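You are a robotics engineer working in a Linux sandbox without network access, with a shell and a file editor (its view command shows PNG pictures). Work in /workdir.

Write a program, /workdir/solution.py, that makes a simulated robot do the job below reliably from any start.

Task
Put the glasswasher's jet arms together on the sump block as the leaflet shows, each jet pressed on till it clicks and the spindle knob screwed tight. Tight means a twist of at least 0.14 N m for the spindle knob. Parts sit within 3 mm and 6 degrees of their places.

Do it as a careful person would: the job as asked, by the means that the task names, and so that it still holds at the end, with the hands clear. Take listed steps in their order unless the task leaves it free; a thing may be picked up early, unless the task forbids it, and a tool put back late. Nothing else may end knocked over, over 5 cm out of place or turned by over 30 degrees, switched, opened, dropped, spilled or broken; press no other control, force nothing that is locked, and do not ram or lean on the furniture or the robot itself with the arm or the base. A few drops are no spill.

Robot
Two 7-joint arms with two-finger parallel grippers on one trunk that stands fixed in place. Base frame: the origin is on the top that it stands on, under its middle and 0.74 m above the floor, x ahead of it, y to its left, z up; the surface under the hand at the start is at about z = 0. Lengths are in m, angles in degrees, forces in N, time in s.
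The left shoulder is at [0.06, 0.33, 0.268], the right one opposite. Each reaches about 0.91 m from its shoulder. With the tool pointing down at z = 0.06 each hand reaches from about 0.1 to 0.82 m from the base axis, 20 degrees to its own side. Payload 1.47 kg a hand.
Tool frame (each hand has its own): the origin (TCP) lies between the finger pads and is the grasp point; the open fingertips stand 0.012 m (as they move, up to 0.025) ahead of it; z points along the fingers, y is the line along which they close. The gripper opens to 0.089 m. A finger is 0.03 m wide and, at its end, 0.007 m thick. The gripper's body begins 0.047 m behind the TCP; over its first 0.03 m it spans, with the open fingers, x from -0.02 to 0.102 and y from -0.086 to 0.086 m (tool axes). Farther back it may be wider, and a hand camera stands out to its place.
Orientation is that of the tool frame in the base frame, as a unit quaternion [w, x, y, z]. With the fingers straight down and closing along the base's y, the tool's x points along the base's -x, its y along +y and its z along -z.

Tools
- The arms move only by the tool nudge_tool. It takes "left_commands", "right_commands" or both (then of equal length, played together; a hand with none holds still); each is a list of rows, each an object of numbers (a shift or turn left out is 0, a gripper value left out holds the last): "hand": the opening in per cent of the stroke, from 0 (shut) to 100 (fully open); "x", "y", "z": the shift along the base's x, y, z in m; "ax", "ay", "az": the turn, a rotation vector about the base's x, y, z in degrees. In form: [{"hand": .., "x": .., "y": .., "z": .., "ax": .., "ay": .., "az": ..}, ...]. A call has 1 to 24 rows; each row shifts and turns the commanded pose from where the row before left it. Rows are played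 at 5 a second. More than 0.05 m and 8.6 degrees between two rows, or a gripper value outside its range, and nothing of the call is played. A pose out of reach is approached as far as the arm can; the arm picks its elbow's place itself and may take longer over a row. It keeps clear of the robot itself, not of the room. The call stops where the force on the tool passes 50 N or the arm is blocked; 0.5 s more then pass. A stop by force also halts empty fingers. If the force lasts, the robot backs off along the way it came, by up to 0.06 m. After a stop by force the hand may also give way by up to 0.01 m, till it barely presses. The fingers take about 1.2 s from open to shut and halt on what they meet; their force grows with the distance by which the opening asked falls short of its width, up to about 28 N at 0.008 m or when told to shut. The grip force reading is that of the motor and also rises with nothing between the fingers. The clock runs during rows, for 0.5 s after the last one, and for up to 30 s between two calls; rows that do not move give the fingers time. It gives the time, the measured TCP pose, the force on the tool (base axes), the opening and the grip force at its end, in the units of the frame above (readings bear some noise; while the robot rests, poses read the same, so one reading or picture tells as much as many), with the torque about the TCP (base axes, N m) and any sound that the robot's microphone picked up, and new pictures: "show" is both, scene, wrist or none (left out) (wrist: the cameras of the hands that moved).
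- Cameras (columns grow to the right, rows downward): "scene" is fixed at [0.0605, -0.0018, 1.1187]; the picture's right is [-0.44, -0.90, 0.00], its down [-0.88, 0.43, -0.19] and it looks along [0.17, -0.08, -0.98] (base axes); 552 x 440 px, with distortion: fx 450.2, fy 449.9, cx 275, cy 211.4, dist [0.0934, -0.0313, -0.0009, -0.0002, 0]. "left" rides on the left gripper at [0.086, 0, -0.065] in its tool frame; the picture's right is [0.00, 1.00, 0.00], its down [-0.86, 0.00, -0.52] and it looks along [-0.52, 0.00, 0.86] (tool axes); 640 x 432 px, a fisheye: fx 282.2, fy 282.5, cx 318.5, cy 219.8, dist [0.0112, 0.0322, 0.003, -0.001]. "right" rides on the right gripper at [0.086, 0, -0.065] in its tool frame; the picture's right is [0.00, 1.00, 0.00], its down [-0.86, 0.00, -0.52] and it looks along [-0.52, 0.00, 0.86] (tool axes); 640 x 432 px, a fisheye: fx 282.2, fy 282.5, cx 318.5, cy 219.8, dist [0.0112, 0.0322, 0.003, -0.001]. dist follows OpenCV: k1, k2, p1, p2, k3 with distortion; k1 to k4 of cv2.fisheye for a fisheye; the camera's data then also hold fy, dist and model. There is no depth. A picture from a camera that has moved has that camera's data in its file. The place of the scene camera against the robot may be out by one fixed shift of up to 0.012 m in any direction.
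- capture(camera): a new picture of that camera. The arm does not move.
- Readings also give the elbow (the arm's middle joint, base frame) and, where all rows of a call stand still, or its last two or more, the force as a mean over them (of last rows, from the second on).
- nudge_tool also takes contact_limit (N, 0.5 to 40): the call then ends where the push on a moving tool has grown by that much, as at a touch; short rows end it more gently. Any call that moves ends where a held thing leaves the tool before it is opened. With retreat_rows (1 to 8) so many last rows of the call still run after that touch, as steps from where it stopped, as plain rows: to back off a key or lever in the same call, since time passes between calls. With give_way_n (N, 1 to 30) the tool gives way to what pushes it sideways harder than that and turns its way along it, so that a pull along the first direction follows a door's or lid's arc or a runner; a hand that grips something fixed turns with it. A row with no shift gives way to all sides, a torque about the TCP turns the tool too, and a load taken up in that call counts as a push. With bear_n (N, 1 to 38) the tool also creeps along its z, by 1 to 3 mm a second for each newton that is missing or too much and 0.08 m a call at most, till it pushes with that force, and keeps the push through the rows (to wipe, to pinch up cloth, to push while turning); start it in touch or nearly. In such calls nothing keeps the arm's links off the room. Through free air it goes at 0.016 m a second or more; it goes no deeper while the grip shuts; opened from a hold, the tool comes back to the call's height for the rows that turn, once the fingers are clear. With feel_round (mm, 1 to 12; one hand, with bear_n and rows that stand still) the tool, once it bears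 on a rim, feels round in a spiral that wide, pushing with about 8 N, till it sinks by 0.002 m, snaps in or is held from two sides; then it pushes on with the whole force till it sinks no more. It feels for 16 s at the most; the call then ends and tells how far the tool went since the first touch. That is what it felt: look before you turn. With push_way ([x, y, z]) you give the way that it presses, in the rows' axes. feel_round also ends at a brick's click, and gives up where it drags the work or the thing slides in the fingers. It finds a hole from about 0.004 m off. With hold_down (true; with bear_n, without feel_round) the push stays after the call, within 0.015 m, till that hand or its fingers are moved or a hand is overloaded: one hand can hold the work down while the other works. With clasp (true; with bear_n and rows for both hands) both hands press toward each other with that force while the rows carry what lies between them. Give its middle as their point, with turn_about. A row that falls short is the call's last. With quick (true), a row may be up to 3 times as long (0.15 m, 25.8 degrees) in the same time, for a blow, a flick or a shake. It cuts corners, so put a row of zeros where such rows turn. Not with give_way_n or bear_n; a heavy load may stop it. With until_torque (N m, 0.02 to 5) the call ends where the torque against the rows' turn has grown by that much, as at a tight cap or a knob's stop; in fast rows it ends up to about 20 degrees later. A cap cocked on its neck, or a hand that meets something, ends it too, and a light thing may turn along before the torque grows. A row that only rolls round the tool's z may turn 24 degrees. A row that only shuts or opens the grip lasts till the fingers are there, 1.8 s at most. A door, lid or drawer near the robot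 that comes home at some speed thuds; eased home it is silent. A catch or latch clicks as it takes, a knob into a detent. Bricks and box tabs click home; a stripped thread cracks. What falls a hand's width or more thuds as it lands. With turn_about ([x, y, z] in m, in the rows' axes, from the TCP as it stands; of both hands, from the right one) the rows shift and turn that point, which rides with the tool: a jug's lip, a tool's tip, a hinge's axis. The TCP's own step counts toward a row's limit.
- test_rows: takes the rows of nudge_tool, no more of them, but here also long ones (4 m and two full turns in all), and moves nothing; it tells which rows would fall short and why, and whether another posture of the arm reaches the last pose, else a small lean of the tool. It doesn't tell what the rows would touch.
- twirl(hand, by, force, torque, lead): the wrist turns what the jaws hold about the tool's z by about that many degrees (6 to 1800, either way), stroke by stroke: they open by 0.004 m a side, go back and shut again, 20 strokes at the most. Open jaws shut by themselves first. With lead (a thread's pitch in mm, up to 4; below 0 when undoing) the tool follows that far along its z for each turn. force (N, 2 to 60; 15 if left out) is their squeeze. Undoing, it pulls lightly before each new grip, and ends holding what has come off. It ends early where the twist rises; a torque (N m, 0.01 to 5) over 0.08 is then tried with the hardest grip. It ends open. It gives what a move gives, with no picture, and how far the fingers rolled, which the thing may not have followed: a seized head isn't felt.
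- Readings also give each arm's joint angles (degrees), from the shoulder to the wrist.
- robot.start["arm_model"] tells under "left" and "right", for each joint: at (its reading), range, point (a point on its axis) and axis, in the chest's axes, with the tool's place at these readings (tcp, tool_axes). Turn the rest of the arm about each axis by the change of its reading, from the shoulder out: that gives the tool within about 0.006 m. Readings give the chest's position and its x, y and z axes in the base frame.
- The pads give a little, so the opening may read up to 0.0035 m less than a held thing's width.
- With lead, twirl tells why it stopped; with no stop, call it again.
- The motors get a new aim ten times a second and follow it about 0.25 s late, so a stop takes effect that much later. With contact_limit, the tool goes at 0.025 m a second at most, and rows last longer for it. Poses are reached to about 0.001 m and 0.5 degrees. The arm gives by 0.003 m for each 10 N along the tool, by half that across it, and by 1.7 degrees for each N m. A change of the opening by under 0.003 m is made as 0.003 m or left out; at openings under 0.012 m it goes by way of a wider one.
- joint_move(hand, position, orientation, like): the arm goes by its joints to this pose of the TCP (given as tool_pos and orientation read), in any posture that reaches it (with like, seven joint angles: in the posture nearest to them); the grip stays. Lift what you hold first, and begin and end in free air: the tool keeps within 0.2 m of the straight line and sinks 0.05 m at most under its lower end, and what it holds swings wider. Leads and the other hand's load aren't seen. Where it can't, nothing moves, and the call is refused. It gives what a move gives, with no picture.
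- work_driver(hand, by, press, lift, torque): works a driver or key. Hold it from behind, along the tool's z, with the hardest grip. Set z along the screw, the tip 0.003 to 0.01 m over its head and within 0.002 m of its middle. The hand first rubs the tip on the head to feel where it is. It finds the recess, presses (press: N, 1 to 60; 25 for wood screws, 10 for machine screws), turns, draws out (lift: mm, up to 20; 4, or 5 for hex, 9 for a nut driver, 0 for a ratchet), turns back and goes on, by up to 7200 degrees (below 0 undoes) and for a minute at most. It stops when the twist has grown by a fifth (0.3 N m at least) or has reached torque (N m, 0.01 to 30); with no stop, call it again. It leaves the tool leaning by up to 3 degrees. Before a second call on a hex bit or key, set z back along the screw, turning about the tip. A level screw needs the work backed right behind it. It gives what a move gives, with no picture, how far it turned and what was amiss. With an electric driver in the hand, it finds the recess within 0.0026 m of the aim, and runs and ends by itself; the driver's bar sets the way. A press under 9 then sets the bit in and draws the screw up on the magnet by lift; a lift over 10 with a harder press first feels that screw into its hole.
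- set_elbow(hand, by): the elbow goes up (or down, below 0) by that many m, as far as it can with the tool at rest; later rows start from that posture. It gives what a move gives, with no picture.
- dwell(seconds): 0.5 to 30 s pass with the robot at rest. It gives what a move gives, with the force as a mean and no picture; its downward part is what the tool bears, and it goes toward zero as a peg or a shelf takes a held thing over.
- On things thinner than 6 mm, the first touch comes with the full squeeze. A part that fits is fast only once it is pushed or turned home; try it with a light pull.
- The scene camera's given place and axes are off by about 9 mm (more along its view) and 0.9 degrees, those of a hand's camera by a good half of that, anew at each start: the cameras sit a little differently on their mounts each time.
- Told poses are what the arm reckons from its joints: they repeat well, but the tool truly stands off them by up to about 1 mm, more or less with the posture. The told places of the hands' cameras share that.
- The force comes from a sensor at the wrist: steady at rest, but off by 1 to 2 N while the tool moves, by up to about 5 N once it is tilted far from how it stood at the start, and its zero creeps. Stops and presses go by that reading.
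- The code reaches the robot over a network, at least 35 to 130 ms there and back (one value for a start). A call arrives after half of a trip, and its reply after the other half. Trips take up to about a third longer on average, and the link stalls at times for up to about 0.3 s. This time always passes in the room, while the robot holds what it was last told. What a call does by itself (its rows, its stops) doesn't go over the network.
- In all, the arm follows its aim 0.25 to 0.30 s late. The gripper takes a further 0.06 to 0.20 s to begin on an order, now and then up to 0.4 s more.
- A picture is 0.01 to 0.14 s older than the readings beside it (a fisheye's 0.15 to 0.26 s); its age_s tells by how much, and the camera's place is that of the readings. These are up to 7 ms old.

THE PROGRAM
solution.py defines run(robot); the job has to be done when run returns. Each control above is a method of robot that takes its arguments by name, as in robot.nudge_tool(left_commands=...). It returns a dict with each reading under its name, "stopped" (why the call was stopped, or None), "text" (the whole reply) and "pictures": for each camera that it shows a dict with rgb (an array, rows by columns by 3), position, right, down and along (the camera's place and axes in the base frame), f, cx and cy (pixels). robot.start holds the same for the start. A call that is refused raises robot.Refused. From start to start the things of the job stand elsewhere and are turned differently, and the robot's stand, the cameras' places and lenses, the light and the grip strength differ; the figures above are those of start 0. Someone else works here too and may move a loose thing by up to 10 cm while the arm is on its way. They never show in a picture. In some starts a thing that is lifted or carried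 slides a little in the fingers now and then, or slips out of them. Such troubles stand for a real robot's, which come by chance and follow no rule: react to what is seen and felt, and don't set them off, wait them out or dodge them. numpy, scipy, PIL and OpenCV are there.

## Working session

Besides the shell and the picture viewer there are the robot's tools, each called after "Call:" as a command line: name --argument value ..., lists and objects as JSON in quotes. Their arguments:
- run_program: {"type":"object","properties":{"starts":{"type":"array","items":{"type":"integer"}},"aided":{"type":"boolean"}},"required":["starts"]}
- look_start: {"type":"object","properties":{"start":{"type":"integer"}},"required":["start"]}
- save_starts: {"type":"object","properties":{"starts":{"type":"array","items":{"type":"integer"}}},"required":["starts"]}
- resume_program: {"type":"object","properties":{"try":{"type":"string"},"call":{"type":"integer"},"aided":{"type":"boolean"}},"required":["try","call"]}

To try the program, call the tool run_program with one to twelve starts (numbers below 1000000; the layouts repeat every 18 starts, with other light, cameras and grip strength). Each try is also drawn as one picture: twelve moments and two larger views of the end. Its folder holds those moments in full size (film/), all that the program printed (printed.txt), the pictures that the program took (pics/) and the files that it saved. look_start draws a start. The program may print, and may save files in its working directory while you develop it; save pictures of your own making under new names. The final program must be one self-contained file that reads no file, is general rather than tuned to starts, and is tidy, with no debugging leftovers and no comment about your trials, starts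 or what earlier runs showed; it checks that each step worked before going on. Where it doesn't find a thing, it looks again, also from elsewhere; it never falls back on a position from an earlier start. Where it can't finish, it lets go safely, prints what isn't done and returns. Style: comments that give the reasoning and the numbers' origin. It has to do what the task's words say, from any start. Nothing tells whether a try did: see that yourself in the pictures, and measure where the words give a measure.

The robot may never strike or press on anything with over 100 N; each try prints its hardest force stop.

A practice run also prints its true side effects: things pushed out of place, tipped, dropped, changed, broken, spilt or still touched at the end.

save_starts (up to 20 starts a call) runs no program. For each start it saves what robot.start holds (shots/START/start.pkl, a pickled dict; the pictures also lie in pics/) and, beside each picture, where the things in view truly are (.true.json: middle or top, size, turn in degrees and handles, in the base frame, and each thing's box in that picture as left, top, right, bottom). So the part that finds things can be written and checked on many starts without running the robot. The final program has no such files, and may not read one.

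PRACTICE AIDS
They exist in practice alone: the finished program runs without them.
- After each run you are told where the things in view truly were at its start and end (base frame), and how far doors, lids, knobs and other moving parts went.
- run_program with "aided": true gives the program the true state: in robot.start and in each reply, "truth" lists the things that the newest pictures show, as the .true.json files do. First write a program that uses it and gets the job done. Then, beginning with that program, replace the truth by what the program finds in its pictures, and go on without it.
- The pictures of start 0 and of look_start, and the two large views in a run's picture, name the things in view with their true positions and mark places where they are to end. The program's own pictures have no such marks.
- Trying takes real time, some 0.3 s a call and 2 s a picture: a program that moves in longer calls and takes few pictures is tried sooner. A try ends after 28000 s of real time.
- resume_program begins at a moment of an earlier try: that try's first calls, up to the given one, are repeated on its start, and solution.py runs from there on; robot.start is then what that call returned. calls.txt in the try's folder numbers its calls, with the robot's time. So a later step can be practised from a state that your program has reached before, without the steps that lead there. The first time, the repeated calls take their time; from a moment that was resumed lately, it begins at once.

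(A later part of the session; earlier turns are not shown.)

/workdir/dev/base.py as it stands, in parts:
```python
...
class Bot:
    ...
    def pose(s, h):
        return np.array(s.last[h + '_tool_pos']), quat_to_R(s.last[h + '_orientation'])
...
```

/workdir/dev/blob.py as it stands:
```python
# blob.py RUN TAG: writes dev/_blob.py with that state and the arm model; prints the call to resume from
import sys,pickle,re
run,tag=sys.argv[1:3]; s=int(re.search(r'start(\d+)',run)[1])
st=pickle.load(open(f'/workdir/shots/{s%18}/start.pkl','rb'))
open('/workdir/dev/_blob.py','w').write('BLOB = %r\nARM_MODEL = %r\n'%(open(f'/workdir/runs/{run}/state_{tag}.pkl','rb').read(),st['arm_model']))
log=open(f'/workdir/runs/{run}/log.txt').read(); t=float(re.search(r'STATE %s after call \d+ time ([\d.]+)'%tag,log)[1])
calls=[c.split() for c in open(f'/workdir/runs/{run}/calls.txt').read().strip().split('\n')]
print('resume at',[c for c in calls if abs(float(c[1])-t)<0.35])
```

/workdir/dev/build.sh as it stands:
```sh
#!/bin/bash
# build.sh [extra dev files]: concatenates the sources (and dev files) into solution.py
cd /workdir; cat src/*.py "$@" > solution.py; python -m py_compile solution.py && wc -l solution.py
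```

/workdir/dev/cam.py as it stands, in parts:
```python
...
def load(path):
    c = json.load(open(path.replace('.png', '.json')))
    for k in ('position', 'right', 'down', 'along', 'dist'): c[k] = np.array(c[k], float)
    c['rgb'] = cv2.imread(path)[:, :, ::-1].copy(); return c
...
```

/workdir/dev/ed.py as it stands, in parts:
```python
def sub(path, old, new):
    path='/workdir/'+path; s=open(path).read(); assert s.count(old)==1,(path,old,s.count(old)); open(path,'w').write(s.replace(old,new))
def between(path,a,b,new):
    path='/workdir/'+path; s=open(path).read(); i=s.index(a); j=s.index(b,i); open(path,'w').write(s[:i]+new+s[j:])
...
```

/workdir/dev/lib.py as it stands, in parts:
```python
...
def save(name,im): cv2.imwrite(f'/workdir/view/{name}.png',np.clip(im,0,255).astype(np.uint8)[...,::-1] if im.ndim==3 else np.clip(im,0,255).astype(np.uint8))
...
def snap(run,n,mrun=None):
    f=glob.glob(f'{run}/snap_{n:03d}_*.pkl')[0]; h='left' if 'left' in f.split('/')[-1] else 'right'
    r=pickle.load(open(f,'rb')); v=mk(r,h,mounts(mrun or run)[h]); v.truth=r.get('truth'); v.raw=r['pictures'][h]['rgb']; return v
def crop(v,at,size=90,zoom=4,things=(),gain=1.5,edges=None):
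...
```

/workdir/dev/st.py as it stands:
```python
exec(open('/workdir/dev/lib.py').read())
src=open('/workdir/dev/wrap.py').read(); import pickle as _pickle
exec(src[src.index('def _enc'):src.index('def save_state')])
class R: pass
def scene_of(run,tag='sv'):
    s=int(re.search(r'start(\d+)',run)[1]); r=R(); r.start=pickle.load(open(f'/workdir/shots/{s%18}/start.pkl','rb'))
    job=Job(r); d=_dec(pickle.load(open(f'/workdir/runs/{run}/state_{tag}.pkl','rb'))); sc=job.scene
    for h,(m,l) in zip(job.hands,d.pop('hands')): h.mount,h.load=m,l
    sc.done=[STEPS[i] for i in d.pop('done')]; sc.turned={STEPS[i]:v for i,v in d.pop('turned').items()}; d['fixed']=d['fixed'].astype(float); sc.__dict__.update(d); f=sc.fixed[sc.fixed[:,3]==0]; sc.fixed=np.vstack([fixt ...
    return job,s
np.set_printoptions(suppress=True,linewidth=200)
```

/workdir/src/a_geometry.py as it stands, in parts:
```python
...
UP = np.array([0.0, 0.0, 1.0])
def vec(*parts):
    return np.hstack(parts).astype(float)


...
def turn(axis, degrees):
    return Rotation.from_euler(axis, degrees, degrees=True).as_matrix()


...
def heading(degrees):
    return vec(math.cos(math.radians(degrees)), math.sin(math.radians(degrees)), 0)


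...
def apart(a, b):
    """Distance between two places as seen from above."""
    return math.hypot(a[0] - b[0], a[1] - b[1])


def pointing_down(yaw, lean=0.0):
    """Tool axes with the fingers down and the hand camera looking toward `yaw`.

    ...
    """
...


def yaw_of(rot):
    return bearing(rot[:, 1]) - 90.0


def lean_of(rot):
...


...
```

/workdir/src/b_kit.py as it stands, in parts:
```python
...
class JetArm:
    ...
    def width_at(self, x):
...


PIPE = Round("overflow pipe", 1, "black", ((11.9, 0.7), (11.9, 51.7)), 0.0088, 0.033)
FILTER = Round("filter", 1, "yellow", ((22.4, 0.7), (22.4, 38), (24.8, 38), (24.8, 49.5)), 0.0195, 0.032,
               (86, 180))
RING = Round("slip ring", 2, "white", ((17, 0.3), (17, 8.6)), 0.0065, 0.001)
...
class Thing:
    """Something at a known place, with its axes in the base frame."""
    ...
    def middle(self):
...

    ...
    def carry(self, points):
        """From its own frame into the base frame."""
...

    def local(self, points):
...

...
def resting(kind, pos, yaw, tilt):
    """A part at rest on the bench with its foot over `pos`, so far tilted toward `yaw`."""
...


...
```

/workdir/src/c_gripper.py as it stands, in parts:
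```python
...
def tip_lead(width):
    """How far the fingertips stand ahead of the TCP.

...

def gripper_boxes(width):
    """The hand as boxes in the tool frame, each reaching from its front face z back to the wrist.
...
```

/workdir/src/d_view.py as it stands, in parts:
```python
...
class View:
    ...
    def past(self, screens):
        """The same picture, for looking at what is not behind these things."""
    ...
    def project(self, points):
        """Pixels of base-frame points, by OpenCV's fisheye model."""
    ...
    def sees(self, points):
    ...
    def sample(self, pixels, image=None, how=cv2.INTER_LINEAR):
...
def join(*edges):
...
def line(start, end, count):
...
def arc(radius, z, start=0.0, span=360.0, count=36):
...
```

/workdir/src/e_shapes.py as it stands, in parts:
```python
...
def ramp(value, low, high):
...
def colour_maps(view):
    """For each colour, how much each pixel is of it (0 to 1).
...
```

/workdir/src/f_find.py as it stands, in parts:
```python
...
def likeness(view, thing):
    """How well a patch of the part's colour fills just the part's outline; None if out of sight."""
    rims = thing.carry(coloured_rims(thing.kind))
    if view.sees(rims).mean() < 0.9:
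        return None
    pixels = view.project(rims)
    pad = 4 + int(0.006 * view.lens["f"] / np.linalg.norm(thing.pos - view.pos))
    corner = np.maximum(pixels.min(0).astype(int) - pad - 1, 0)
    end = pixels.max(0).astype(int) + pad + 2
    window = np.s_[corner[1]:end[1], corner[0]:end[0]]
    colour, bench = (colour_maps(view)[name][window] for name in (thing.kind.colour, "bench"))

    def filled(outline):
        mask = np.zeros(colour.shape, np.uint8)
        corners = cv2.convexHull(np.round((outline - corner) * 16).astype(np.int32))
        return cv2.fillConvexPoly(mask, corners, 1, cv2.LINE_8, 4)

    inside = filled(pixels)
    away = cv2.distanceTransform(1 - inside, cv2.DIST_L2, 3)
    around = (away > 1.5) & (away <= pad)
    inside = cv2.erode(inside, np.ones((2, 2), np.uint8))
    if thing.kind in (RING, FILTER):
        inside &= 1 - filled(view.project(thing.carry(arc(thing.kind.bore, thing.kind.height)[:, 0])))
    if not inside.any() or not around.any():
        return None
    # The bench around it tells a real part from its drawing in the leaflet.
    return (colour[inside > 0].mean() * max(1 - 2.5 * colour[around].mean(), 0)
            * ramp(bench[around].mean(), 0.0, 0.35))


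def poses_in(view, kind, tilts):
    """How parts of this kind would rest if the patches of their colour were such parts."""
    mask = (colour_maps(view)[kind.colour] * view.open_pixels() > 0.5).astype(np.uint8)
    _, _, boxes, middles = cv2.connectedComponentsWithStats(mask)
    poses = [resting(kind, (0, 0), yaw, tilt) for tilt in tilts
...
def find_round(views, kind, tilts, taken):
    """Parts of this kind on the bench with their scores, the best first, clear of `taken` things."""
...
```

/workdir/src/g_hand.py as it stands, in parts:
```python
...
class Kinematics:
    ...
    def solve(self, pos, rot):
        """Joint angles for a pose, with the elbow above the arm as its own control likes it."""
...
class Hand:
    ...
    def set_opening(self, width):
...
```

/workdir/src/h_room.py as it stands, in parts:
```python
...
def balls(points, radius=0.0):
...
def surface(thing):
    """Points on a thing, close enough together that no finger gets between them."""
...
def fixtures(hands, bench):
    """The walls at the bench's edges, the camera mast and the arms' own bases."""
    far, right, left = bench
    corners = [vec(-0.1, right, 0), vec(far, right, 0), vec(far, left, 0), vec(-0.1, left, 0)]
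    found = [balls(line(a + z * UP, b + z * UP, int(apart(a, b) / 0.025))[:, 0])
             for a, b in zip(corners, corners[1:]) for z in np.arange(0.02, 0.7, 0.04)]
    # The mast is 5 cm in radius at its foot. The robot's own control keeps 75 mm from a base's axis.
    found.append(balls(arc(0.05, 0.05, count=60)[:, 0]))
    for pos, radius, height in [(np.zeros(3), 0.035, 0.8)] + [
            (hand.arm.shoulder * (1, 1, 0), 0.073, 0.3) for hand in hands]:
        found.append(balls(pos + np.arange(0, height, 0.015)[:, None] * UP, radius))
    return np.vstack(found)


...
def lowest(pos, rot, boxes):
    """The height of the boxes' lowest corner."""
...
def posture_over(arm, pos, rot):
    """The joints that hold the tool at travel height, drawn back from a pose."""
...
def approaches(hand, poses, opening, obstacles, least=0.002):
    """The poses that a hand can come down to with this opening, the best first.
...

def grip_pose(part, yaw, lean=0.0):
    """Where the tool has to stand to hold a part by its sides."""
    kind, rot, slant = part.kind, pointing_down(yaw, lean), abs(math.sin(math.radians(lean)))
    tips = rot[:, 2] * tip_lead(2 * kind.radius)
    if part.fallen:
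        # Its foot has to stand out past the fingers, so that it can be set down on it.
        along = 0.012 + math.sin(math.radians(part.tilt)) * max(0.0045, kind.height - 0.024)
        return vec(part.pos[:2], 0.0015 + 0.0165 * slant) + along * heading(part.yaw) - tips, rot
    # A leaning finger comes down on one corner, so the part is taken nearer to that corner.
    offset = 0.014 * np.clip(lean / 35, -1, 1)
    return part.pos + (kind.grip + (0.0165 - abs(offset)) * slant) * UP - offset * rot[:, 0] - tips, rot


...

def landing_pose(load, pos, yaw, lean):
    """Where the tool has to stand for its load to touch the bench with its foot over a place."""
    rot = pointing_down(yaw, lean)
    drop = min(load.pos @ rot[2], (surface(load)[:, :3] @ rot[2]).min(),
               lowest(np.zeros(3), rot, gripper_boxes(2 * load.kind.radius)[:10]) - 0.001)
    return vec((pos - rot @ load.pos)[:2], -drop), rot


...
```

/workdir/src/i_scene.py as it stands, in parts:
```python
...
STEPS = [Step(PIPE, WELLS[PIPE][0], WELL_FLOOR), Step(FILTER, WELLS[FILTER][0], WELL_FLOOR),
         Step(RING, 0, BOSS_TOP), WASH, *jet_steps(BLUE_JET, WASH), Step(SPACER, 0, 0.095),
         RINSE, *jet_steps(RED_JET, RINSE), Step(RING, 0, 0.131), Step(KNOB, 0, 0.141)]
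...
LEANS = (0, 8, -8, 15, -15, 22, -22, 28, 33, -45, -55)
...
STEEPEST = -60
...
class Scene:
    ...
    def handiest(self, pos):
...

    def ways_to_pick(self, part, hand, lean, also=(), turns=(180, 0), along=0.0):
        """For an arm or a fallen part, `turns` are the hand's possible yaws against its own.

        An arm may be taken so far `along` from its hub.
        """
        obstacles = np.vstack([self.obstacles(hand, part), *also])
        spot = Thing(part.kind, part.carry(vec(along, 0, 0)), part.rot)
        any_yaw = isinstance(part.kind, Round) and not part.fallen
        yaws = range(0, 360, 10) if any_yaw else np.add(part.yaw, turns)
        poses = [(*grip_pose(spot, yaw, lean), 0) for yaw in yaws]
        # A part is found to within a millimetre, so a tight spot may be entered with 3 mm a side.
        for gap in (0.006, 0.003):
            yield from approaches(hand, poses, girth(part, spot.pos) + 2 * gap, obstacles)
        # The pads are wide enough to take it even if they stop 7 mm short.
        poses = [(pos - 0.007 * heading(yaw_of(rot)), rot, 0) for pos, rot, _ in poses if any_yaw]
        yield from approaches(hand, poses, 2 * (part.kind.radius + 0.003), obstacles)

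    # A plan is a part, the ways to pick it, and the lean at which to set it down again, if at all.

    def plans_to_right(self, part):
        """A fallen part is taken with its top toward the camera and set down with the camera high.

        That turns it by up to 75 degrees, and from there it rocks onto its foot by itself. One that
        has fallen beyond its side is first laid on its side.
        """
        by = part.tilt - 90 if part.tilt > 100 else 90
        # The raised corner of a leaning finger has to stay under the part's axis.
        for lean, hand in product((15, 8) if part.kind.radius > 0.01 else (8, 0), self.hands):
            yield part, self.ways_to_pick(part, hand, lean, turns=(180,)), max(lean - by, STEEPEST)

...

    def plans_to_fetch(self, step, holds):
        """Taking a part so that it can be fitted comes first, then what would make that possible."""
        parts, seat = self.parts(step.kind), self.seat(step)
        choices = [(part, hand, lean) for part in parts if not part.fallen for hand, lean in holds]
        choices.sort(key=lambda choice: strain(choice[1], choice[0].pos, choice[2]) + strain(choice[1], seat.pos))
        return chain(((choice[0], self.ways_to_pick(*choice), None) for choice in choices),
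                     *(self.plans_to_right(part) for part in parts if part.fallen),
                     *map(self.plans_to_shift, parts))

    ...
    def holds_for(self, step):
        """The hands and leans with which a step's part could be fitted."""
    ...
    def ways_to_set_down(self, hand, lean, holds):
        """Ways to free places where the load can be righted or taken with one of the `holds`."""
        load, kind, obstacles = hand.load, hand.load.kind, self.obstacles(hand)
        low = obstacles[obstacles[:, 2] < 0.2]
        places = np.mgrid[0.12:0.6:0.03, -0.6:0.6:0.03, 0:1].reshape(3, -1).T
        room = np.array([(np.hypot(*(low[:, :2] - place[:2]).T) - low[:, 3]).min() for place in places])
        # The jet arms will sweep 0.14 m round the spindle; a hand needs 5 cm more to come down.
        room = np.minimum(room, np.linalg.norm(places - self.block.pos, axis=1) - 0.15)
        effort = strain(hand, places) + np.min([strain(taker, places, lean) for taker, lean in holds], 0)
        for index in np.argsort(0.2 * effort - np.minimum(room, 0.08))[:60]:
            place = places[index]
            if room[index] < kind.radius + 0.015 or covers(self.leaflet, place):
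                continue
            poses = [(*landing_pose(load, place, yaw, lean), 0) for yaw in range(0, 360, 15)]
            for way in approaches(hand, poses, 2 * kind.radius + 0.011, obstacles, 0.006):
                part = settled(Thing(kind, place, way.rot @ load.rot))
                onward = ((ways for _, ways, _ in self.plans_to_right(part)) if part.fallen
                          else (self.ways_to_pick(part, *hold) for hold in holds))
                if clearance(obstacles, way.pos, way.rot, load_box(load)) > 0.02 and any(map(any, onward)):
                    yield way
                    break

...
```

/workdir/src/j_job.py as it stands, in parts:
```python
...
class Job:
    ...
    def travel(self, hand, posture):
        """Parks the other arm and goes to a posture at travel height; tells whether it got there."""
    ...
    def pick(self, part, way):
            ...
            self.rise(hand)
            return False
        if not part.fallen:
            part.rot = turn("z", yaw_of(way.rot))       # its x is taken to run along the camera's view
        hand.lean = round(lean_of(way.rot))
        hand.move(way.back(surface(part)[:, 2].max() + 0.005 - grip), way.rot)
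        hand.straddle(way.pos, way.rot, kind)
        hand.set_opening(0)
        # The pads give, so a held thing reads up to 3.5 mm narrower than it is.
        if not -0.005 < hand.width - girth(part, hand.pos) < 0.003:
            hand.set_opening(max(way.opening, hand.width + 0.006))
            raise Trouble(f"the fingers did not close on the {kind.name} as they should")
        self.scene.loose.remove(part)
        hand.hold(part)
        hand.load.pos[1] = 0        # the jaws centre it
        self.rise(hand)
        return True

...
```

```bash
cd /workdir && cp -r src src_bak7 && cat > dev/x11.py <<'E'


def run(robot):
    import re
    job = Job(robot); sc = job.scene; L, R = job.hands
    for name, axis, way, hands in (('rbase', R.arm.shoulder * (1, 1, 0), -29, (R, L)), ('rbase', R.arm.shoulder * (1, 1, 0), 60, (R, L)), ('mast', np.zeros(3), 25, (L, R))):
        for hand in hands:
            for dy, lean in ((0, 0), (0, 8), (0, 15), (0, 22), (0, 33), (180, -15), (180, -30), (180, -50), (90, 0), (-90, 0), (45, 15), (-45, 15)):
                out = heading(way); rot = pointing_down(way + 180 + dy, lean); w = 0.024; boxes = gripper_boxes(w)
                at = lambda r: vec((axis + r * out - rot[:, 2] * tip_lead(w))[:2], 0.0015 - lowest(np.zeros(3), rot, boxes[:10]))
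                pos = at(0.16); post = posture_over(hand.arm, pos, rot)
                ik = next((r for r in np.arange(0.06, 0.165, 0.004) if hand.arm.solve(at(r), rot) is not None), None)
                if post is None or not job.travel(hand, post): print('PROBE', name, way, hand.side, dy, lean, 'no hover', ik); continue
                hand.set_opening(w)
                rows = hand.rows((pos, rot), step=0.5)[:1] if 0 else [dict(zip('xyz', (pos - hand.aim[0]).tolist()))]
                rows += [dict(zip('xyz', (-0.0045 * out).tolist()))] * 22
                text = robot._r.test_rows(**{hand.side + '_commands': rows})['text']
                m = re.search(r'\(row (\d+): ([^;]*);', text)
                print('PROBE', name, way, hand.side, dy, lean, 'ik', ik and round(ik, 3), 'first short at r=%.4f %s' % (0.16 - 0.0045 * (int(m[1]) - 1), m[2]) if m else text[:100])
E
python dev/blob.py 032_start95 12; dev/build.sh dev/_blob.py dev/x11.py dev/wrap.py dev/wrap2.py
```

```text
resume at [['516', '575.3', 's', 'nudge_tool']]
2214 solution.py
```

Call:
resume_program --try "032_start95" --call 531 --aided true

```text
start 95: the program ran to its end; ended at 757 s after 151 calls; force stops 0; side effects: none; picture: runs/033_start95/film.png
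truly, at the start (base frame, m): filter middle [0.175, -0.205, 0.025], turned -1.0 degrees; overflow pipe middle [0.339, -0.383, 0.026], turned -179.0 degrees; slip ring middle [0.297, 0.041, 0.005], turned -166.0 degrees; slip ring middle [0.108, 0.117, 0.005], turned -111.0 degrees; wash arm middle [0.399, 0.268, 0.014], turned -91.0 degrees; spacer middle [0.426, -0.265, 0.011], turned -7.0 degrees; rinse arm middle [0.307, 0.306, 0.011], turned -73.0 degrees; blue jet middle [0.147, -0.026, 0.009], turned 56.0 degrees; blue jet middle [0.49, 0.27, 0.009], turned -147.0 degrees; blue jet middle [0.234, -0.146, 0.009], turned 88.0 degrees; blue jet middle [0.423, -0.098, 0.009], turned 2.0 degrees; blue jet middle [0.2, -0.087, 0.009], turned -116.0 degrees; blue jet middle [0.359, 0.073, 0.009], turned 170.0 degrees; red jet middle [0.49, -0.454, 0.009], turned -46.0 degrees; red jet middle [0.121, -0.165, 0.009], turned -107.0 degrees; spindle knob middle [0.194, -0.404, 0.008], turned -95.0 degrees
truly, at the end (base frame, m): filter middle [0.325, -0.236, 0.033], turned 3.0 degrees; overflow pipe middle [0.325, -0.1, 0.034], turned 135.0 degrees; slip ring middle [0.325, -0.167, 0.071], turned 165.0 degrees; slip ring middle [0.108, 0.117, 0.005], turned -111.0 degrees; wash arm middle [0.325, -0.168, 0.089], turned -94.0 degrees; spacer middle [0.325, -0.167, 0.106], turned 13.0 degrees; rinse arm middle [0.325, -0.168, 0.128], turned 1.0 degrees; blue jet middle [0.328, -0.12, 0.104], turned 69.0 degrees; blue jet middle [0.331, -0.084, 0.104], turned 132.0 degrees; blue jet middle [0.334, -0.048, 0.104], turned 164.0 degrees; blue jet middle [0.321, -0.216, 0.104], turned 59.0 degrees; blue jet middle [0.316, -0.287, 0.104], turned -89.0 degrees; blue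 jet middle [0.319, -0.252, 0.104], turned -155.0 degrees; red jet middle [0.425, -0.166, 0.14], turned -25.0 degrees; red jet middle [0.128, -0.368, 0.008], turned -2.0 degrees; spindle knob middle [0.194, -0.404, 0.008], turned -95.0 degrees
```

```bash
cd /workdir && grep -h PROBE runs/033*/log.txt; tail -3 runs/033*/log.txt | cut -c1-200
```

```text
PROBE rbase -29 right 0 0 ik None first short at r=0.1600 joint 2, 4 at its end (1 is at the shoulder)
PROBE rbase -29 right 0 8 ik None first short at r=0.1330 the arm would meet the robot's body
PROBE rbase -29 right 0 15 ik 0.152 first short at r=0.1015 the arm would meet the robot's body
PROBE rbase -29 right 0 22 ik 0.12 first short at r=0.0835 the arm would meet the robot's body
PROBE rbase -29 right 0 33 ik 0.068 first short at r=0.0790 the arm would meet the robot's body
PROBE rbase -29 right 180 -15 no hover None
PROBE rbase -29 right 180 -30 no hover None
PROBE rbase -29 right 180 -50 no hover None
PROBE rbase -29 right 90 0 ik None first short at r=0.1600 joint 2, 4 at its end (1 is at the shoulder)
PROBE rbase -29 right -90 0 ik None first short at r=0.1600 joint 2, 4 at its end (1 is at the shoulder)
PROBE rbase -29 right 45 15 ik None first short at r=0.1105 the arm would meet the robot's body
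PROBE rbase -29 right -45 15 ik None first short at r=0.1150 the arm would meet the robot's body
PROBE rbase -29 left 0 0 no hover 0.06
PROBE rbase -29 left 0 8 no hover 0.06
PROBE rbase -29 left 0 15 no hover None
PROBE rbase -29 left 0 22 no hover None
PROBE rbase -29 left 0 33 no hover None
PROBE rbase -29 left 180 -15 no hover None
PROBE rbase -29 left 180 -30 no hover None
PROBE rbase -29 left 180 -50 no hover None
PROBE rbase -29 left 90 0 no hover 0.06
PROBE rbase -29 left -90 0 no hover 0.06
PROBE rbase -29 left 45 15 no hover 0.06
PROBE rbase -29 left -45 15 no hover None
PROBE rbase 60 right 0 0 ik None first short at r=0.1600 joint 2, 4 at its end (1 is at the shoulder)
PROBE rbase 60 right 0 8 ik None first short at r=0.1330 the arm would meet the robot's body
PROBE rbase 60 right 0 15 ik 0.152 first short at r=0.0970 the arm would meet the robot's body
PROBE rbase 60 right 0 22 ik 0.12 first short at r=0.0790 the arm would meet the robot's body
PROBE rbase 60 right 0 33 ik 0.068 first short at r=0.0745 the arm would meet the robot's body
PROBE rbase 60 right 180 -15 no hover None
PROBE rbase 60 right 180 -30 no hover None
PROBE rbase 60 right 180 -50 no hover None
PROBE rbase 60 right 90 0 ik None first short at r=0.1600 joint 2, 4 at its end (1 is at the shoulder)
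PROBE rbase 60 right -90 0 ik None first short at r=0.1600 joint 2, 4 at its end (1 is at the shoulder)
PROBE rbase 60 right 45 15 ik None first short at r=0.1105 the arm would meet the robot's body
PROBE rbase 60 right -45 15 ik None first short at r=0.1105 the arm would meet the robot's body
PROBE rbase 60 left 0 0 no hover 0.06
PROBE rbase 60 left 0 8 no hover 0.06
PROBE rbase 60 left 0 15 ik 0.06 first short at r=0.0970 the arm would meet the other arm
PROBE rbase 60 left 0 22 ik 0.06 first short at r=0.0745 the arm would meet the robot's body
PROBE rbase 60 left 0 33 ik 0.06 first short at r=0.0745 the arm would meet the robot's body
PROBE rbase 60 left 180 -15 no hover 0.06
PROBE rbase 60 left 180 -30 ik 0.06 first short at r=0.0970 the arm would meet the robot's body
PROBE rbase 60 left 180 -50 ik None first short at r=0.0700 the arm would meet the robot's body
PROBE rbase 60 left 90 0 no hover 0.06
PROBE rbase 60 left -90 0 no hover 0.06
PROBE rbase 60 left 45 15 no hover None
PROBE rbase 60 left -45 15 ik 0.06 first short at r=0.1150 the arm would meet the other arm
PROBE mast 25 left 0 0 ik 0.06 first short at r=0.0655 the arm would meet the robot's body
PROBE mast 25 left 0 8 ik 0.06 first short at r=0.0610 the arm would meet the robot's body
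PROBE mast 25 left 0 15 ik 0.06 every row is in reach
PROBE mast 25 left 0 22 ik 0.06 every row is in reach
PROBE mast 25 left 0 33 ik 0.06 every row is in reach
PROBE mast 25 left 180 -15 ik 0.06 first short at r=0.0790 the arm would meet the robot's body
PROBE mast 25 left 180 -30 ik 0.06 every row is in reach
PROBE mast 25 left 180 -50 ik None every row is in reach
PROBE mast 25 left 90 0 no hover 0.06
PROBE mast 25 left -90 0 ik 0.06 first short at r=0.0925 the arm would meet the robot's body
PROBE mast 25 left 45 15 ik None first short at r=0.0700 the arm would meet the robot's body
PROBE mast 25 left -45 15 ik 0.06 first short at r=0.0700 the arm would meet the robot's body
PROBE mast 25 right 0 0 ik 0.06 first short at r=0.0700 the arm would meet the robot's body
PROBE mast 25 right 0 8 ik 0.06 first short at r=0.0610 the arm would meet the robot's body
PROBE mast 25 right 0 15 ik 0.06 every row is in reach
PROBE mast 25 right 0 22 ik 0.06 every row is in reach
PROBE mast 25 right 0 33 ik 0.06 every row is in reach
PROBE mast 25 right 180 -15 ik 0.06 first short at r=0.0790 the arm would meet the robot's body
PROBE mast 25 right 180 -30 ik 0.06 every row is in reach
PROBE mast 25 right 180 -50 ik None every row is in reach
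PROBE mast 25 right 90 0 ik 0.06 first short at r=0.0925 the arm would meet the robot's body
PROBE mast 25 right -90 0 ik 0.06 first short at r=0.0925 the arm would meet the robot's body
PROBE mast 25 right 45 15 ik 0.06 first short at r=0.0700 the arm would meet the robot's body
PROBE mast 25 right -45 15 ik 0.06 first short at r=0.0700 the arm would meet the robot's body
  #104 nudge r {'rows': '1  hand=27'} -> [216.5, 41.6, 290.4] F[0.3, 0.3, -0.4] T[-0.06, 0.05, 0.01] w23.8 g0 t757  
PROBE mast 25 right -45 15 ik 0.06 first short at r=0.0700 the arm would meet the robot's body
cpu 4
```

```bash
cd /workdir && cat src/e_shapes.py | sed -n 1,108p; cat dev/ed.py
```

```text
# ------------------------------------------------------------------------ what things look like

def turned_edges(profile, bore, eye):
    """The edges of a turned part that show from `eye`, both in the part's own frame."""
    radii, heights = np.array(profile, float).T / 1000
    edges = [arc(radius, z) for radius, z in zip(radii, heights)]
    if bore > 0.003:
        edges += [arc(bore, heights[-1], count=20), arc(bore, heights[0], count=20)]
    for r0, z0, r1, z1 in zip(radii, heights, radii[1:], heights[1:]):
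        if z1 > z0:
            # The line of sight grazes a cone's flank this far round from the eye's side.
            cosine = (r0 + (r1 - r0) * (eye[2] - z0) / (z1 - z0)) / max(apart(eye, (0, 0)), 1e-6)
            for side in (-1, 1) if abs(cosine) < 1 else ():
                way = heading(bearing(eye) + side * math.degrees(math.acos(cosine)))
                flank = line(r0 * way + z0 * UP, r1 * way + z1 * UP, 3 + int((z1 - z0) / 0.003))
                edges.append(flank[1:-1])
    edges = join(*edges)
    # An edge is hidden if the way from it to the eye runs through the part.
    way = edges[:, :1] + np.linspace(0.001, 0.06, 40)[:, None] * unit(eye - edges[:, :1])
    radius, z = np.hypot(way[..., 0], way[..., 1]), way[..., 2]
    solid = ((z > heights[0]) & (z < heights[-1]) & (radius > bore)
             & (radius < np.interp(z, heights, radii) - 1e-4))
    return edges[~solid.any(1)]


def arm_edges(kind):
    """The outline of a jet arm's top face, with its bore and the tops of its nipples."""
    z, (inner, outer) = kind.height, kind.half_widths
    root = math.sqrt(kind.radius ** 2 - inner ** 2)
    bulge = math.degrees(math.acos(inner / kind.radius)) - 8
    edges = [arc(kind.bore, z, count=24)]
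    for a in (-1, 1):
        edges.append(arc(kind.radius, z, 90 * a - bulge, 2 * bulge, 8))
        edges.append(line(vec(a * kind.reach, -0.6 * outer, z), vec(a * kind.reach, 0.6 * outer, z), 5))
        edges += [line(vec(a * root, b * inner, z), vec(a * kind.reach, b * outer, z), 24)[1:-1]
                  for b in (-1, 1)]
        edges += [arc(kind.nipple_radius, z + NIPPLE_HEIGHT, count=10) + vec(a * x, 0, 0)
                  for x in kind.nipples]
    return join(*edges)


def nipple_edges(arm, x, view):
    """One nipple and the stretch of the arm's outline next to it."""
    kind, at = arm.kind, vec(x, 0, 0)
    profile = [(1000 * kind.nipple_radius, 1000 * z) for z in (kind.height, kind.height + NIPPLE_HEIGHT)]
    outline = arm_edges(kind)
    outline = outline[(np.abs(outline[:, 0, 0] - x) < 0.025) & (outline[:, 0, 2] < kind.height + 0.001)]
    return join(outline, turned_edges(profile, 0, arm.local(view.pos) - at) + at)


def block_edges():
    corners = [vec(a * BLOCK_HALF[0], b * BLOCK_HALF[1], BLOCK_TOP)
               for a, b in ((1, 1), (-1, 1), (-1, -1), (1, -1))]
    sides = [line(a, b, 26)[1:-1] for a, b in zip(corners, corners[1:] + corners[:1])]
    return join(*sides, *(arc(radius, BLOCK_TOP) + vec(x, 0, 0) for x, radius in WELLS.values()))


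def spindle_edges(block, view):
    """The spindle's thread and the shoulder under it."""
    edges = turned_edges(((5.9, 124),) + SPINDLE_PROFILE[3:], 0, block.local(view.pos))
    return edges[edges[:, 0, 2] > 0.125]


def edges_of(thing, view):
    eye = thing.local(view.pos)
    if isinstance(thing.kind, Round):
        return turned_edges(thing.kind.profile, thing.kind.bore, eye)
    if isinstance(thing.kind, JetArm):
        return arm_edges(thing.kind)
    return join(block_edges(), turned_edges(SPINDLE_PROFILE, 0, eye))


def fit_thing(views, thing, spread, search=(), axes=np.eye(3), edges=edges_of):
    """Moves a thing's model till it fits the pictures; gives the thing so moved and the fit's worth,
    which is the share of its edges in sight that were found.

    `spread` holds the expected error of its shift along `axes` (m) and of its turn about them
    (degrees), 0 where it is fixed. `search` lists (index, range, step) to be tried as well.
    """
    spread = np.array(spread, float)
    free = spread > 0
    own = {view: edges(thing, view) for view in views}

    def moved(values):
        change = np.zeros(6)
        change[free] = values
        spin = Rotation.from_rotvec(axes @ change[3:], degrees=True).as_matrix()
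        return Thing(thing.kind, thing.pos + axes @ change[:3], spin @ thing.rot)

    def model(view, values):
        return moved(values).carry(own[view])

    values, found, shown = fit_edges(views, model, np.zeros(free.sum()), spread[free])
    if search:
        grids = np.meshgrid(*(np.arange(-span, span + step / 2, step) for _, span, step in search))
        guesses = np.zeros((grids[0].size, 6))
        for (index, _, _), grid in zip(search, grids):
            guesses[:, index] = grid.ravel()
        rival = fit_edges(views, model, best_guess(views, model, guesses[:, free]), spread[free])
        # Among many guesses one may fit by chance, so it has to be clearly better.
        if rival[1] > found + 0.1 * shown:
            values, found, shown = rival[0], rival[1], max(shown, rival[2])
    return moved(values), found / max(shown, 10)


def ramp(value, low, high):
    return np.clip((value - low) / (high - low), 0, 1)

def sub(path, old, new):
    path='/workdir/'+path; s=open(path).read(); assert s.count(old)==1,(path,old,s.count(old)); open(path,'w').write(s.replace(old,new))
def between(path,a,b,new):
    path='/workdir/'+path; s=open(path).read(); i=s.index(a); j=s.index(b,i); open(path,'w').write(s[:i]+new+s[j:])
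A,B,C,D,E,F,G,H,I,J=['src/'+n+'.py' for n in 'a_geometry b_kit c_gripper d_view e_shapes f_find g_hand h_room i_scene j_job'.split()]
```

```bash
cd /workdir && cat > /tmp/e1.py <<'E'
exec(open('/workdir/dev/ed.py').read())
between(H,'def grip_pose(','def landing_pose(','''def grip_pose(part, yaw, lean=0.0, stretch=0.0):
    """Where the tool has to stand to hold a part.

    A leaning finger comes down on one corner, so the part is taken nearer to that corner. With a
    `stretch` of 1 it is taken as far toward the other corner as the pads still cover it.
    """
    rot, slant = pointing_down(yaw, lean), abs(math.sin(math.radians(lean)))
    low, cover = (0.0015, part.middle[2]) if part.fallen else (part.pos[2] + part.kind.grip, 0.005)
    along = np.interp(stretch, (0, 1), (0.0165 - 0.014 * min(abs(lean) / 35, 1),
                                        min(cover / max(slant, 0.01), 0.029)))
    on_pads = vec((0.0165 - along) * (1 if lean >= 0 else -1), 0, tip_lead(2 * part.kind.radius))
    return vec(part.middle[:2], low + along * slant) - rot @ on_pads, rot


def righting_pose(part, lean):
    """A grip on a fallen part that leaves its foot standing out, so that it can be set down on it."""
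    pos, rot = grip_pose(part, part.yaw + 180, lean)
    along = 0.012 + math.sin(math.radians(part.tilt)) * max(0.0045, part.kind.height - 0.024)
    tips = part.pos + along * heading(part.yaw)
    return vec((tips - rot[:, 2] * tip_lead(2 * part.kind.radius))[:2], pos[2]), rot


def girth(part, pos, rot):
    """How wide a part is between the fingers of a tool in this pose."""
    if part.fallen:
        return np.ptp(surface(part)[:, :3] @ rot[:, 1])
    kind, beyond = part.kind, abs(part.local(pos)[0]) - 0.0165
    return kind.width_at(beyond) if isinstance(kind, JetArm) and beyond > kind.radius else 2 * kind.radius


''')
between(H,'    # The mast is 5 cm in radius','    return np.vstack(found)','''    # Sizes are from pictures, with the room added that the robot's own control asks for.
    for pos, foot, radius, top in [(np.zeros(3), (0.05, 0.05), 0.035, 0.8)] + [
            (hand.arm.shoulder * (1, 1, 0), (0.07, 0.008), 0.064, 0.3) for hand in hands]:
        found.append(balls(pos + arc(*foot, count=60)[:, 0]))
        found += [balls(pos + z * UP, radius + 0.009 * (pos.any() and z > 0.1)) for z in np.arange(0, top, 0.015)]
''')
between(I,'    def ways_to_pick(','    # A plan is a part','''    def ways_to_pick(self, part, hand, lean, also=(), along=0.0, askew=0, stretch=0.5):
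        """Ways to a part past all obstacles and those `also` given.

        An arm may be taken so far `along` from its hub, and a fallen part so many degrees `askew`.
        """
        obstacles = np.vstack([self.obstacles(hand, part), *also])
        spot = Thing(part.kind, part.carry(vec(along, 0, 0)), part.rot)
        any_yaw = isinstance(part.kind, Round) and not part.fallen
        yaws = range(0, 360, 10) if any_yaw else part.yaw + askew + vec(180, 0)
        # A part is found to within a millimetre, so a tight spot may be entered with 3 mm a side.
        for gap, stretched in ((0.006, 0), (0.003, 0), (0.003, stretch)):
            poses = [(*grip_pose(spot, yaw, lean, stretched), 0) for yaw in yaws]
            yield from approaches(hand, poses, girth(part, *poses[0][:2]) + 2 * gap, obstacles)

''')
between(I,'        for lean, hand in product((15, 8) if','    def plans_to_fetch','''        leans = (15, 8) if part.kind.radius > 0.01 else (8, 0)
        for gap, lean, hand in product((0.006, 0.003), leans, self.hands):
            ways = approaches(hand, [(*righting_pose(part, lean), 0)], 2 * (part.kind.radius + gap),
                              self.obstacles(hand, part))
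            yield part, ways, max(lean - by, STEEPEST)

    def plans_to_shift(self, part):
        """Any grip will do to move a part to a better place; the surest come first."""
        if isinstance(part.kind, JetArm):
            # The grip bears an arm's weight up to 8 cm from its hub.
            grips = [dict(along=along) for along in (0, 0.05, -0.05, 0.08, -0.08)]
        else:
            # A part that has rolled up against something can still be taken by its ends.
            grips = [dict(stretch=stretch, askew=askew) for stretch in (0.5, 1)
                     for askew in ((0, 90, 20, -20, 70, 110) if part.fallen else (0,))]
        for grip, lean, hand in product(grips, LEANS, self.handiest(part.pos)):
            yield part, self.ways_to_pick(part, hand, lean, **grip), lean

''')
sub(I,"for way in approaches(hand, poses, 2 * kind.radius + 0.011, obstacles, 0.006):","for way in approaches(hand, poses, hand.width + 0.011, obstacles, 0.006):")
sub(J,"""        # The pads give, so a held thing reads up to 3.5 mm narrower than it is.
        if not -0.005 < hand.width - girth(part, hand.pos) < 0.003:
""","""        # The pads give, so a held thing reads up to 3.5 mm narrower; a fallen one may also turn.
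        width = girth(part, hand.pos, hand.rot)
        if not (width / 2 if part.fallen else width - 0.005) < hand.width < width + 0.003:
""")
sub(J,"hand.load.pos[1] = 0        # the jaws centre it","hand.load.pos[1] -= hand.load.middle[1]     # the jaws centre it")
sub(F,"""    # The bench around it tells a real part from its drawing in the leaflet.
    return (colour[inside > 0].mean() * max(1 - 2.5 * colour[around].mean(), 0)
            * ramp(bench[around].mean(), 0.0, 0.35))
""","""    # The bench around it tells a real part from its drawing in the leaflet.
    score = (colour[inside > 0].mean() * max(1 - 2.5 * colour[around].mean(), 0)
             * ramp(bench[around].mean(), 0.0, 0.35))
    if thing.kind is FILTER and 45 < thing.tilt < 135:
        # Its collar alone does not tell which way it lies, but its bright mesh does.
        mesh = view.project(thing.carry(line(0.015 * UP, 0.03 * UP, 8)[:, 0]))
        score *= 0.7 + 0.3 * view.sample(mesh, colour_maps(view)["white"]).mean()
    return score
""")
E
python /tmp/e1.py; cat > dev/t_c9b.py <<'E'
exec(open('/workdir/dev/st.py').read())
job,s=scene_of('032_start105'); sc=job.scene; run='runs/032_start105'
ns=sorted(int(re.search(r'snap_(\d+)',f)[1]) for f in glob.glob(run+'/snap_*'))
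for a,b in ((83,117),(122,192),(197,268)):
    views=[snap(run,n) for n in ns if a<=n<=b]
    views=[v.past([sc.block]) for v in views]
    print(len(views),[(round(sco,2),p.middle.round(3),round(p.yaw),round(p.tilt)) for sco,p in find_round(views,FILTER,FILTER.tilts,[sc.block])])
sc.done=STEPS[:1]; sc.loose=[p for p in sc.loose if p.kind not in (FILTER,PIPE)]
p=find_round(views,FILTER,FILTER.tilts,[sc.block])[0][1]; sc.loose.append(p)
t=time.time()
for part,ways,landing in sc.plans_to_fetch(STEPS[1],sc.holds_for(STEPS[1])):
    w=next(iter(ways),None)
    if w: print(w.hand.side,w.pos.round(3),round(yaw_of(w.rot)),round(lean_of(w.rot)),round(w.opening,3),landing,time.time()-t); break
E
python dev/t_c9b.py
```

```text
9 []
17 []
17 []Traceback (most recent call last):
  File "/workdir/dev/t_c9b.py", line 9, in <module>
    p=find_round(views,FILTER,FILTER.tilts,[sc.block])[0][1]; sc.loose.append(p)
      ~~~~~~~~~~~~~~~~~~~~~~~~~~~~~~~~~~~~~~~~~~~~~~~~^^^
IndexError: list index out of range
```

```bash
cd /workdir && cat > dev/t_c9b.py <<'E'
exec(open('/workdir/dev/st.py').read())
job,s=scene_of('032_start105'); sc=job.scene; run='runs/032_start105'
ns=sorted(int(re.search(r'snap_(\d+)',f)[1]) for f in glob.glob(run+'/snap_*'))
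views=[snap(run,n).past([sc.block]) for n in ns if 83<=n<=117]
for name,p in (('right',resting(FILTER,(0.1005,0.0475),205,86)),('wrong',resting(FILTER,(0.027,-0.004),40,86))):
    print(name,p.middle.round(3))
    for v in views:
        l=likeness(v,p)
        if l is not None:
            mesh=v.project(p.carry(line(0.015*UP,0.03*UP,8)[:,0])); print('  ',v.pos.round(2),round(apart(v.pos,p.pos)/v.pos[2],2),'like %.2f'%l,{c:round(float(v.sample(mesh,colour_maps(v)[c]).mean()),2) for c in ('white','grey','bench','black')})
best=[]
for v in views:
    for p in poses_in(v,FILTER,FILTER.tilts):
        if apart(p.middle,(0.07,0.03))<0.06:
            sco=[x for w in views if apart(w.pos,p.pos)<1.8*w.pos[2] and (x:=likeness(w,p)) is not None]
            if sco: best.append((round(np.mean(sorted(sco)[len(sco)//2:]),2),p.middle.round(3).tolist(),round(p.yaw),round(p.tilt)))
print(sorted(best)[::-1][:8])
save('c9b',np.hstack([crop(v,(0.07,0.03,0.02),60,3,[resting(FILTER,(0.1005,0.0475),205,86)]) for v in views if v.sees(np.array([[.07,.03,.03]]))[0]]))
E
python dev/t_c9b.py
```

```text
right [0.078 0.037 0.024]
   [0.39 0.05 0.35] 0.84 like 0.15 {'white': 0.23, 'grey': 0.92, 'bench': 0.1, 'black': 0.0}
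   [0.33 0.14 0.35] 0.72 like 0.12 {'white': 0.56, 'grey': 0.91, 'bench': 0.1, 'black': 0.0}
   [ 0.5  -0.42  0.34] 1.82 like 0.08 {'white': 0.0, 'grey': 0.92, 'bench': 0.1, 'black': 0.0}
wrong [0.046 0.012 0.024]
   [0.39 0.05 0.35] 1.06 like 0.30 {'white': 0.0, 'grey': 0.27, 'bench': 0.0, 'black': 0.27}
   [0.33 0.14 0.35] 0.97 like 0.21 {'white': 0.0, 'grey': 0.11, 'bench': 0.0, 'black': 0.11}
   [ 0.5  -0.42  0.34] 1.87 like 0.26 {'white': 0.0, 'grey': 0.76, 'bench': 0.25, 'black': 0.88}
[(np.float32(0.29), [0.046, 0.012, 0.024], 40, 86), (np.float32(0.23), [0.043, 0.017, 0.024], 20, 86), (np.float32(0.22), [0.051, 0.007, 0.024], 60, 86), (np.float32(0.18), [0.042, 0.024, 0.024], 0, 86), (np.float32(0.16), [0.033, 0.051, 0.025], 0, 180), (np.float32(0.14), [0.064, 0.023, 0.024], -180, 86), (np.float32(0.14), [0.043, 0.03, 0.024], -20, 86), (np.float32(0.13), [0.07, 0.04, 0.024], -120, 86)]
```

```bash
cd /workdir && cat > /tmp/e2.py <<'E'
exec(open('/workdir/dev/ed.py').read())
between(F,"    if thing.kind in (RING, FILTER):\n        inside &=","def poses_in(",'''    if thing.kind is FILTER and thing.local(view.pos)[2] < FILTER.height:
        # Seen from its foot, the mesh hides most of the collar.
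        inside &= 1 - filled(view.project(thing.carry(rims_of(FILTER.profile[:2]))))
    elif thing.kind in (RING, FILTER):
        inside &= 1 - filled(view.project(thing.carry(arc(thing.kind.bore, thing.kind.height)[:, 0])))
    if not inside.any() or not around.any():
        return None
    # The bench around it tells a real part from its drawing in the leaflet.
    return (colour[inside > 0].mean() * max(1 - 2.5 * colour[around].mean(), 0)
            * ramp(bench[around].mean(), 0.0, 0.35))


''')
between(F,"def coloured_rims(kind):","def likeness",'''def rims_of(profile):
    return join(*(arc(radius / 1000, z / 1000, count=24)[:, 0] for radius, z in profile))


def coloured_rims(kind):
    """Points round the stretch of a part that has its colour: of the filter, only the collar."""
    return rims_of(kind.profile[2:] if kind is FILTER else kind.profile)


''')
E
python /tmp/e2.py; python dev/t_c9b.py
```

```text
right [0.078 0.037 0.024]
   [0.39 0.05 0.35] 0.84 like 0.75 {'white': 0.23, 'grey': 0.92, 'bench': 0.1, 'black': 0.0}
   [0.33 0.14 0.35] 0.72 like 0.64 {'white': 0.56, 'grey': 0.91, 'bench': 0.1, 'black': 0.0}
   [ 0.5  -0.42  0.34] 1.82 like 0.41 {'white': 0.0, 'grey': 0.92, 'bench': 0.1, 'black': 0.0}
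wrong [0.046 0.012 0.024]
   [0.39 0.05 0.35] 1.06 like 0.42 {'white': 0.0, 'grey': 0.27, 'bench': 0.0, 'black': 0.27}
   [0.33 0.14 0.35] 0.97 like 0.30 {'white': 0.0, 'grey': 0.11, 'bench': 0.0, 'black': 0.11}
   [ 0.5  -0.42  0.34] 1.87 like 0.38 {'white': 0.0, 'grey': 0.76, 'bench': 0.25, 'black': 0.88}
[(np.float32(0.49), [0.075, 0.036, 0.024], -140, 86), (np.float32(0.43), [0.078, 0.03, 0.024], -160, 86), (np.float32(0.41), [0.046, 0.012, 0.024], 40, 86), (np.float32(0.36), [0.07, 0.04, 0.024], -120, 86), (np.float32(0.33), [0.043, 0.017, 0.024], 20, 86), (np.float32(0.31), [0.051, 0.007, 0.024], 60, 86), (np.float32(0.3), [0.08, 0.024, 0.024], -180, 86), (np.float32(0.26), [0.042, 0.024, 0.024], 0, 86)]
```

View /workdir/view/c9b.png

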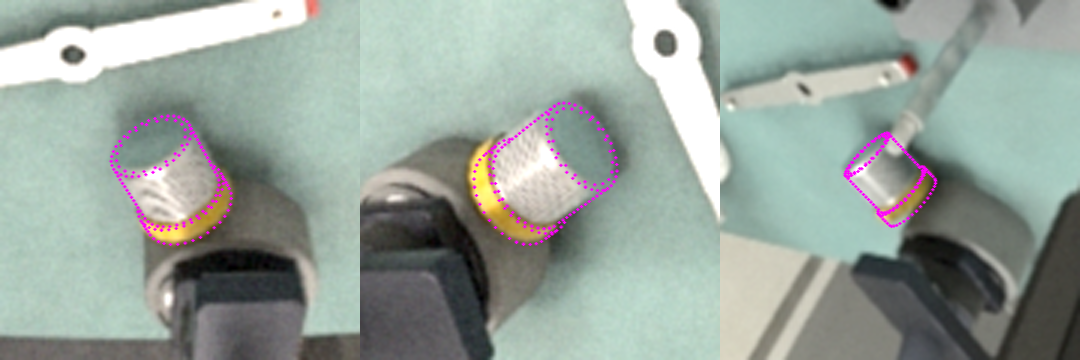

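```bash
cd /workdir && for r in 102 95; do grep -B8 "filter is not where" runs/032_start$r/log.txt | grep -v "^  #" | cut -c1-150; grep SURVEY runs/032_start$r/log.txt | head -2 | grep -o "filter [^;]*"; done; for r in 100 101 106 98; do grep -B14 "did not close" runs/032_start$r/log.txt | grep -v "rows': '1 '}" | cut -c1-170 | grep -v "rate_by\|capture" | tail -7; done
```

```text
PICK filter right [ 0.379 -0.338  0.   ] tilt 0 yaw -180 lean -0
FIT fit_loose filter d[ 0.6 -0.3  0. ] r[0. 0. 0.] at [ 380.1 -337.9    0. ] yaw 0.0 worth 0.18 
FIT rate_by_outline filter d[-0.3  0.2  0. ] r[0. 0. 0.] at [ 311.6 -315.    -0. ] yaw 0.0 worth 0.69 
FIT rate_by_outline filter d[1.2 0.1 0. ] r[0. 0. 0.] at [ 337.3 -320.3   22.3] yaw -192.0 worth 0.39 
FIT rate_by_outline filter d[-0.6 -0.1  0. ] r[0. 0. 0.] at [ 260.8 -304.4   49.5] yaw 0.0 worth 0.27 
Trouble: the filter is not where it was.
filter [ 379 -338]
filter [ 314 -314]
PICK filter left [ 0.179 -0.201  0.   ] tilt 0 yaw -160 lean 8
FIT fit_loose filter d[0. 0. 0.] r[0. 0. 0.] at [ 179.  -201.3    0. ] yaw 0.0 worth 0.00 
FIT rate_by_outline filter d[-1.4  0.2  0. ] r[0. 0. 0.] at [ 182.3 -136.7   -0. ] yaw 0.0 worth 0.67 
FIT rate_by_outline filter d[-0.2 -0.8  0. ] r[0. 0. 0.] at [ 128.5 -129.    22.3] yaw -6.0 worth 0.21 
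FIT rate_by_outline filter d[-0.8  0.1  0. ] r[0. 0. 0.] at [ 150.5 -126.4   49.5] yaw 0.0 worth 0.17 
Trouble: the filter is not where it was.
filter [ 179 -201]
filter [ 185 -134]
  #96 nudge l {'rows': '5 z-195.3'} -> [132.6, 22.5, 94.1] F[-0.8, 0.3, 0.1] T[-0.04, -0.1, -0.01] w46.3 g0 t126  
FIT fit_loose slip ring d[-0.7 -2.8  0. ] r[0. 0. 0.] at [132.   19.3   0. ] yaw 0.0 worth 0.85 
  #100 nudge l {'rows': '2 x-0.7 y-2.8 z-56.4'} -> [131.5, 19.1, 37.9] F[-0.5, -0.4, -0.4] T[0.05, -0.06, -0.01] w46.3 g0 t128  
  #101 nudge l {'contact_limit': 5, 'rows': '1 z-12.6'} -> [132.4, 19.7, 25.4] F[-0.6, -0.4, 0.0] T[0.05, -0.09, -0.01] w46.3 g0 t129  
  #102 nudge l {'rows': '1  hand=0'} -> [132.4, 19.7, 25.4] F[-0.5, -0.5, 0.2] T[0.08, -0.07, -0.01] w0.0 g20 t130  
  #103 nudge l {'rows': '1  hand=52'} -> [132.4, 19.7, 25.4] F[-0.4, -0.3, 0.0] T[0.04, -0.06, -0.01] w45.5 g0 t132  
Trouble: the fingers did not close on the slip ring as they should.
  #94 nudge r {'rows': '5 z-195.3'} -> [278.8, 79.5, 94.5] F[0.0, 0.0, 0.1] T[-0.01, 0.01, 0.01] w45.6 g0 t124  
FIT fit_loose slip ring d[1.2 1.6 0. ] r[0. 0. 0.] at [280.1  81.5   0. ] yaw 0.0 worth 0.89 
  #98 nudge r {'rows': '2 x+1.2 y+1.6 z-56.4'} -> [280.4, 81.8, 37.9] F[0.2, -0.3, 0.3] T[0.03, 0.03, 0.0] w45.6 g0 t126  
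  #99 nudge r {'contact_limit': 5, 'rows': '1 z-12.6'} -> [279.8, 81.5, 25.5] F[0.0, -0.2, 0.0] T[0.03, 0.0, 0.0] w45.6 g0 t127  
  #100 nudge r {'rows': '1  hand=0'} -> [279.8, 81.4, 25.5] F[0.1, 0.2, 0.0] T[-0.03, 0.02, 0.0] w0.0 g21 t128  
  #101 nudge r {'rows': '1  hand=52'} -> [279.8, 81.4, 25.4] F[0.2, -0.1, 0.0] T[0.01, 0.03, 0.0] w45.6 g0 t130  
Trouble: the fingers did not close on the slip ring as they should.
  #254 nudge r {'rows': '5 z-194.7'} -> [435.4, -266.0, 95.0] F[-0.6, 0.2, 0.0] T[-0.03, -0.08, -0.01] w29.9 g0 t289  
FIT fit_loose blue jet d[-2.7  0.8  0. ] r[0. 0. 0.] at [ 432.8 -265.8    0. ] yaw 0.0 worth 0.98 
  #258 nudge r {'rows': '2 x-2.7 y+0.8 z-47.9'} -> [432.5, -265.5, 47.2] F[0.0, 0.1, 0.1] T[-0.01, 0.02, 0.01] w29.9 g0 t291  
  #259 nudge r {'contact_limit': 5, 'rows': '1 z-20.1'} -> [432.8, -265.9, 26.8] F[0.1, -0.1, 0.2] T[0.02, 0.03, 0.0] w29.9 g0 t293  
  #260 nudge r {'rows': '1  hand=0'} -> [432.9, -265.9, 26.8] F[0.2, -0.2, 0.2] T[0.03, 0.04, 0.0] w0.0 g23 t294  
  #261 nudge r {'rows': '1  hand=33'} -> [432.9, -265.9, 26.8] F[0.1, -0.1, 0.2] T[0.02, 0.02, 0.0] w29.9 g0 t295  
Trouble: the fingers did not close on the blue jet as they should.
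  #121 nudge l {'rows': '5 y-0.1 z-194.7'} -> [346.9, -4.8, 95.7] F[-0.5, -0.4, 0.1] T[0.07, -0.09, 0.0] w29.2 g0 t156  
FIT fit_loose blue jet d[-2.8 -2.3  0. ] r[0. 0. 0.] at [344.   -7.3   0. ] yaw 0.0 worth 0.81 
  #125 nudge l {'rows': '2 x-2.8 y-2.3 z-47.9'} -> [343.4, -7.3, 47.7] F[-0.3, -0.5, 0.0] T[0.07, -0.06, 0.0] w29.2 g0 t158  
  #126 nudge l {'contact_limit': 5, 'rows': '1 z-20.1'} -> [343.9, -7.1, 27.4] F[-0.6, -0.5, 0.3] T[0.07, -0.11, 0.0] w29.2 g0 t160  
  #127 nudge l {'rows': '1  hand=0'} -> [343.9, -7.1, 27.4] F[-0.6, -0.5, 0.2] T[0.08, -0.11, 0.0] w0.0 g22 t161  
  #128 nudge l {'rows': '1  hand=33'} -> [343.9, -7.1, 27.3] F[-0.4, -0.5, 0.2] T[0.08, -0.08, 0.0] w29.9 g0 t162  
Trouble: the fingers did not close on the blue jet as they should.
```

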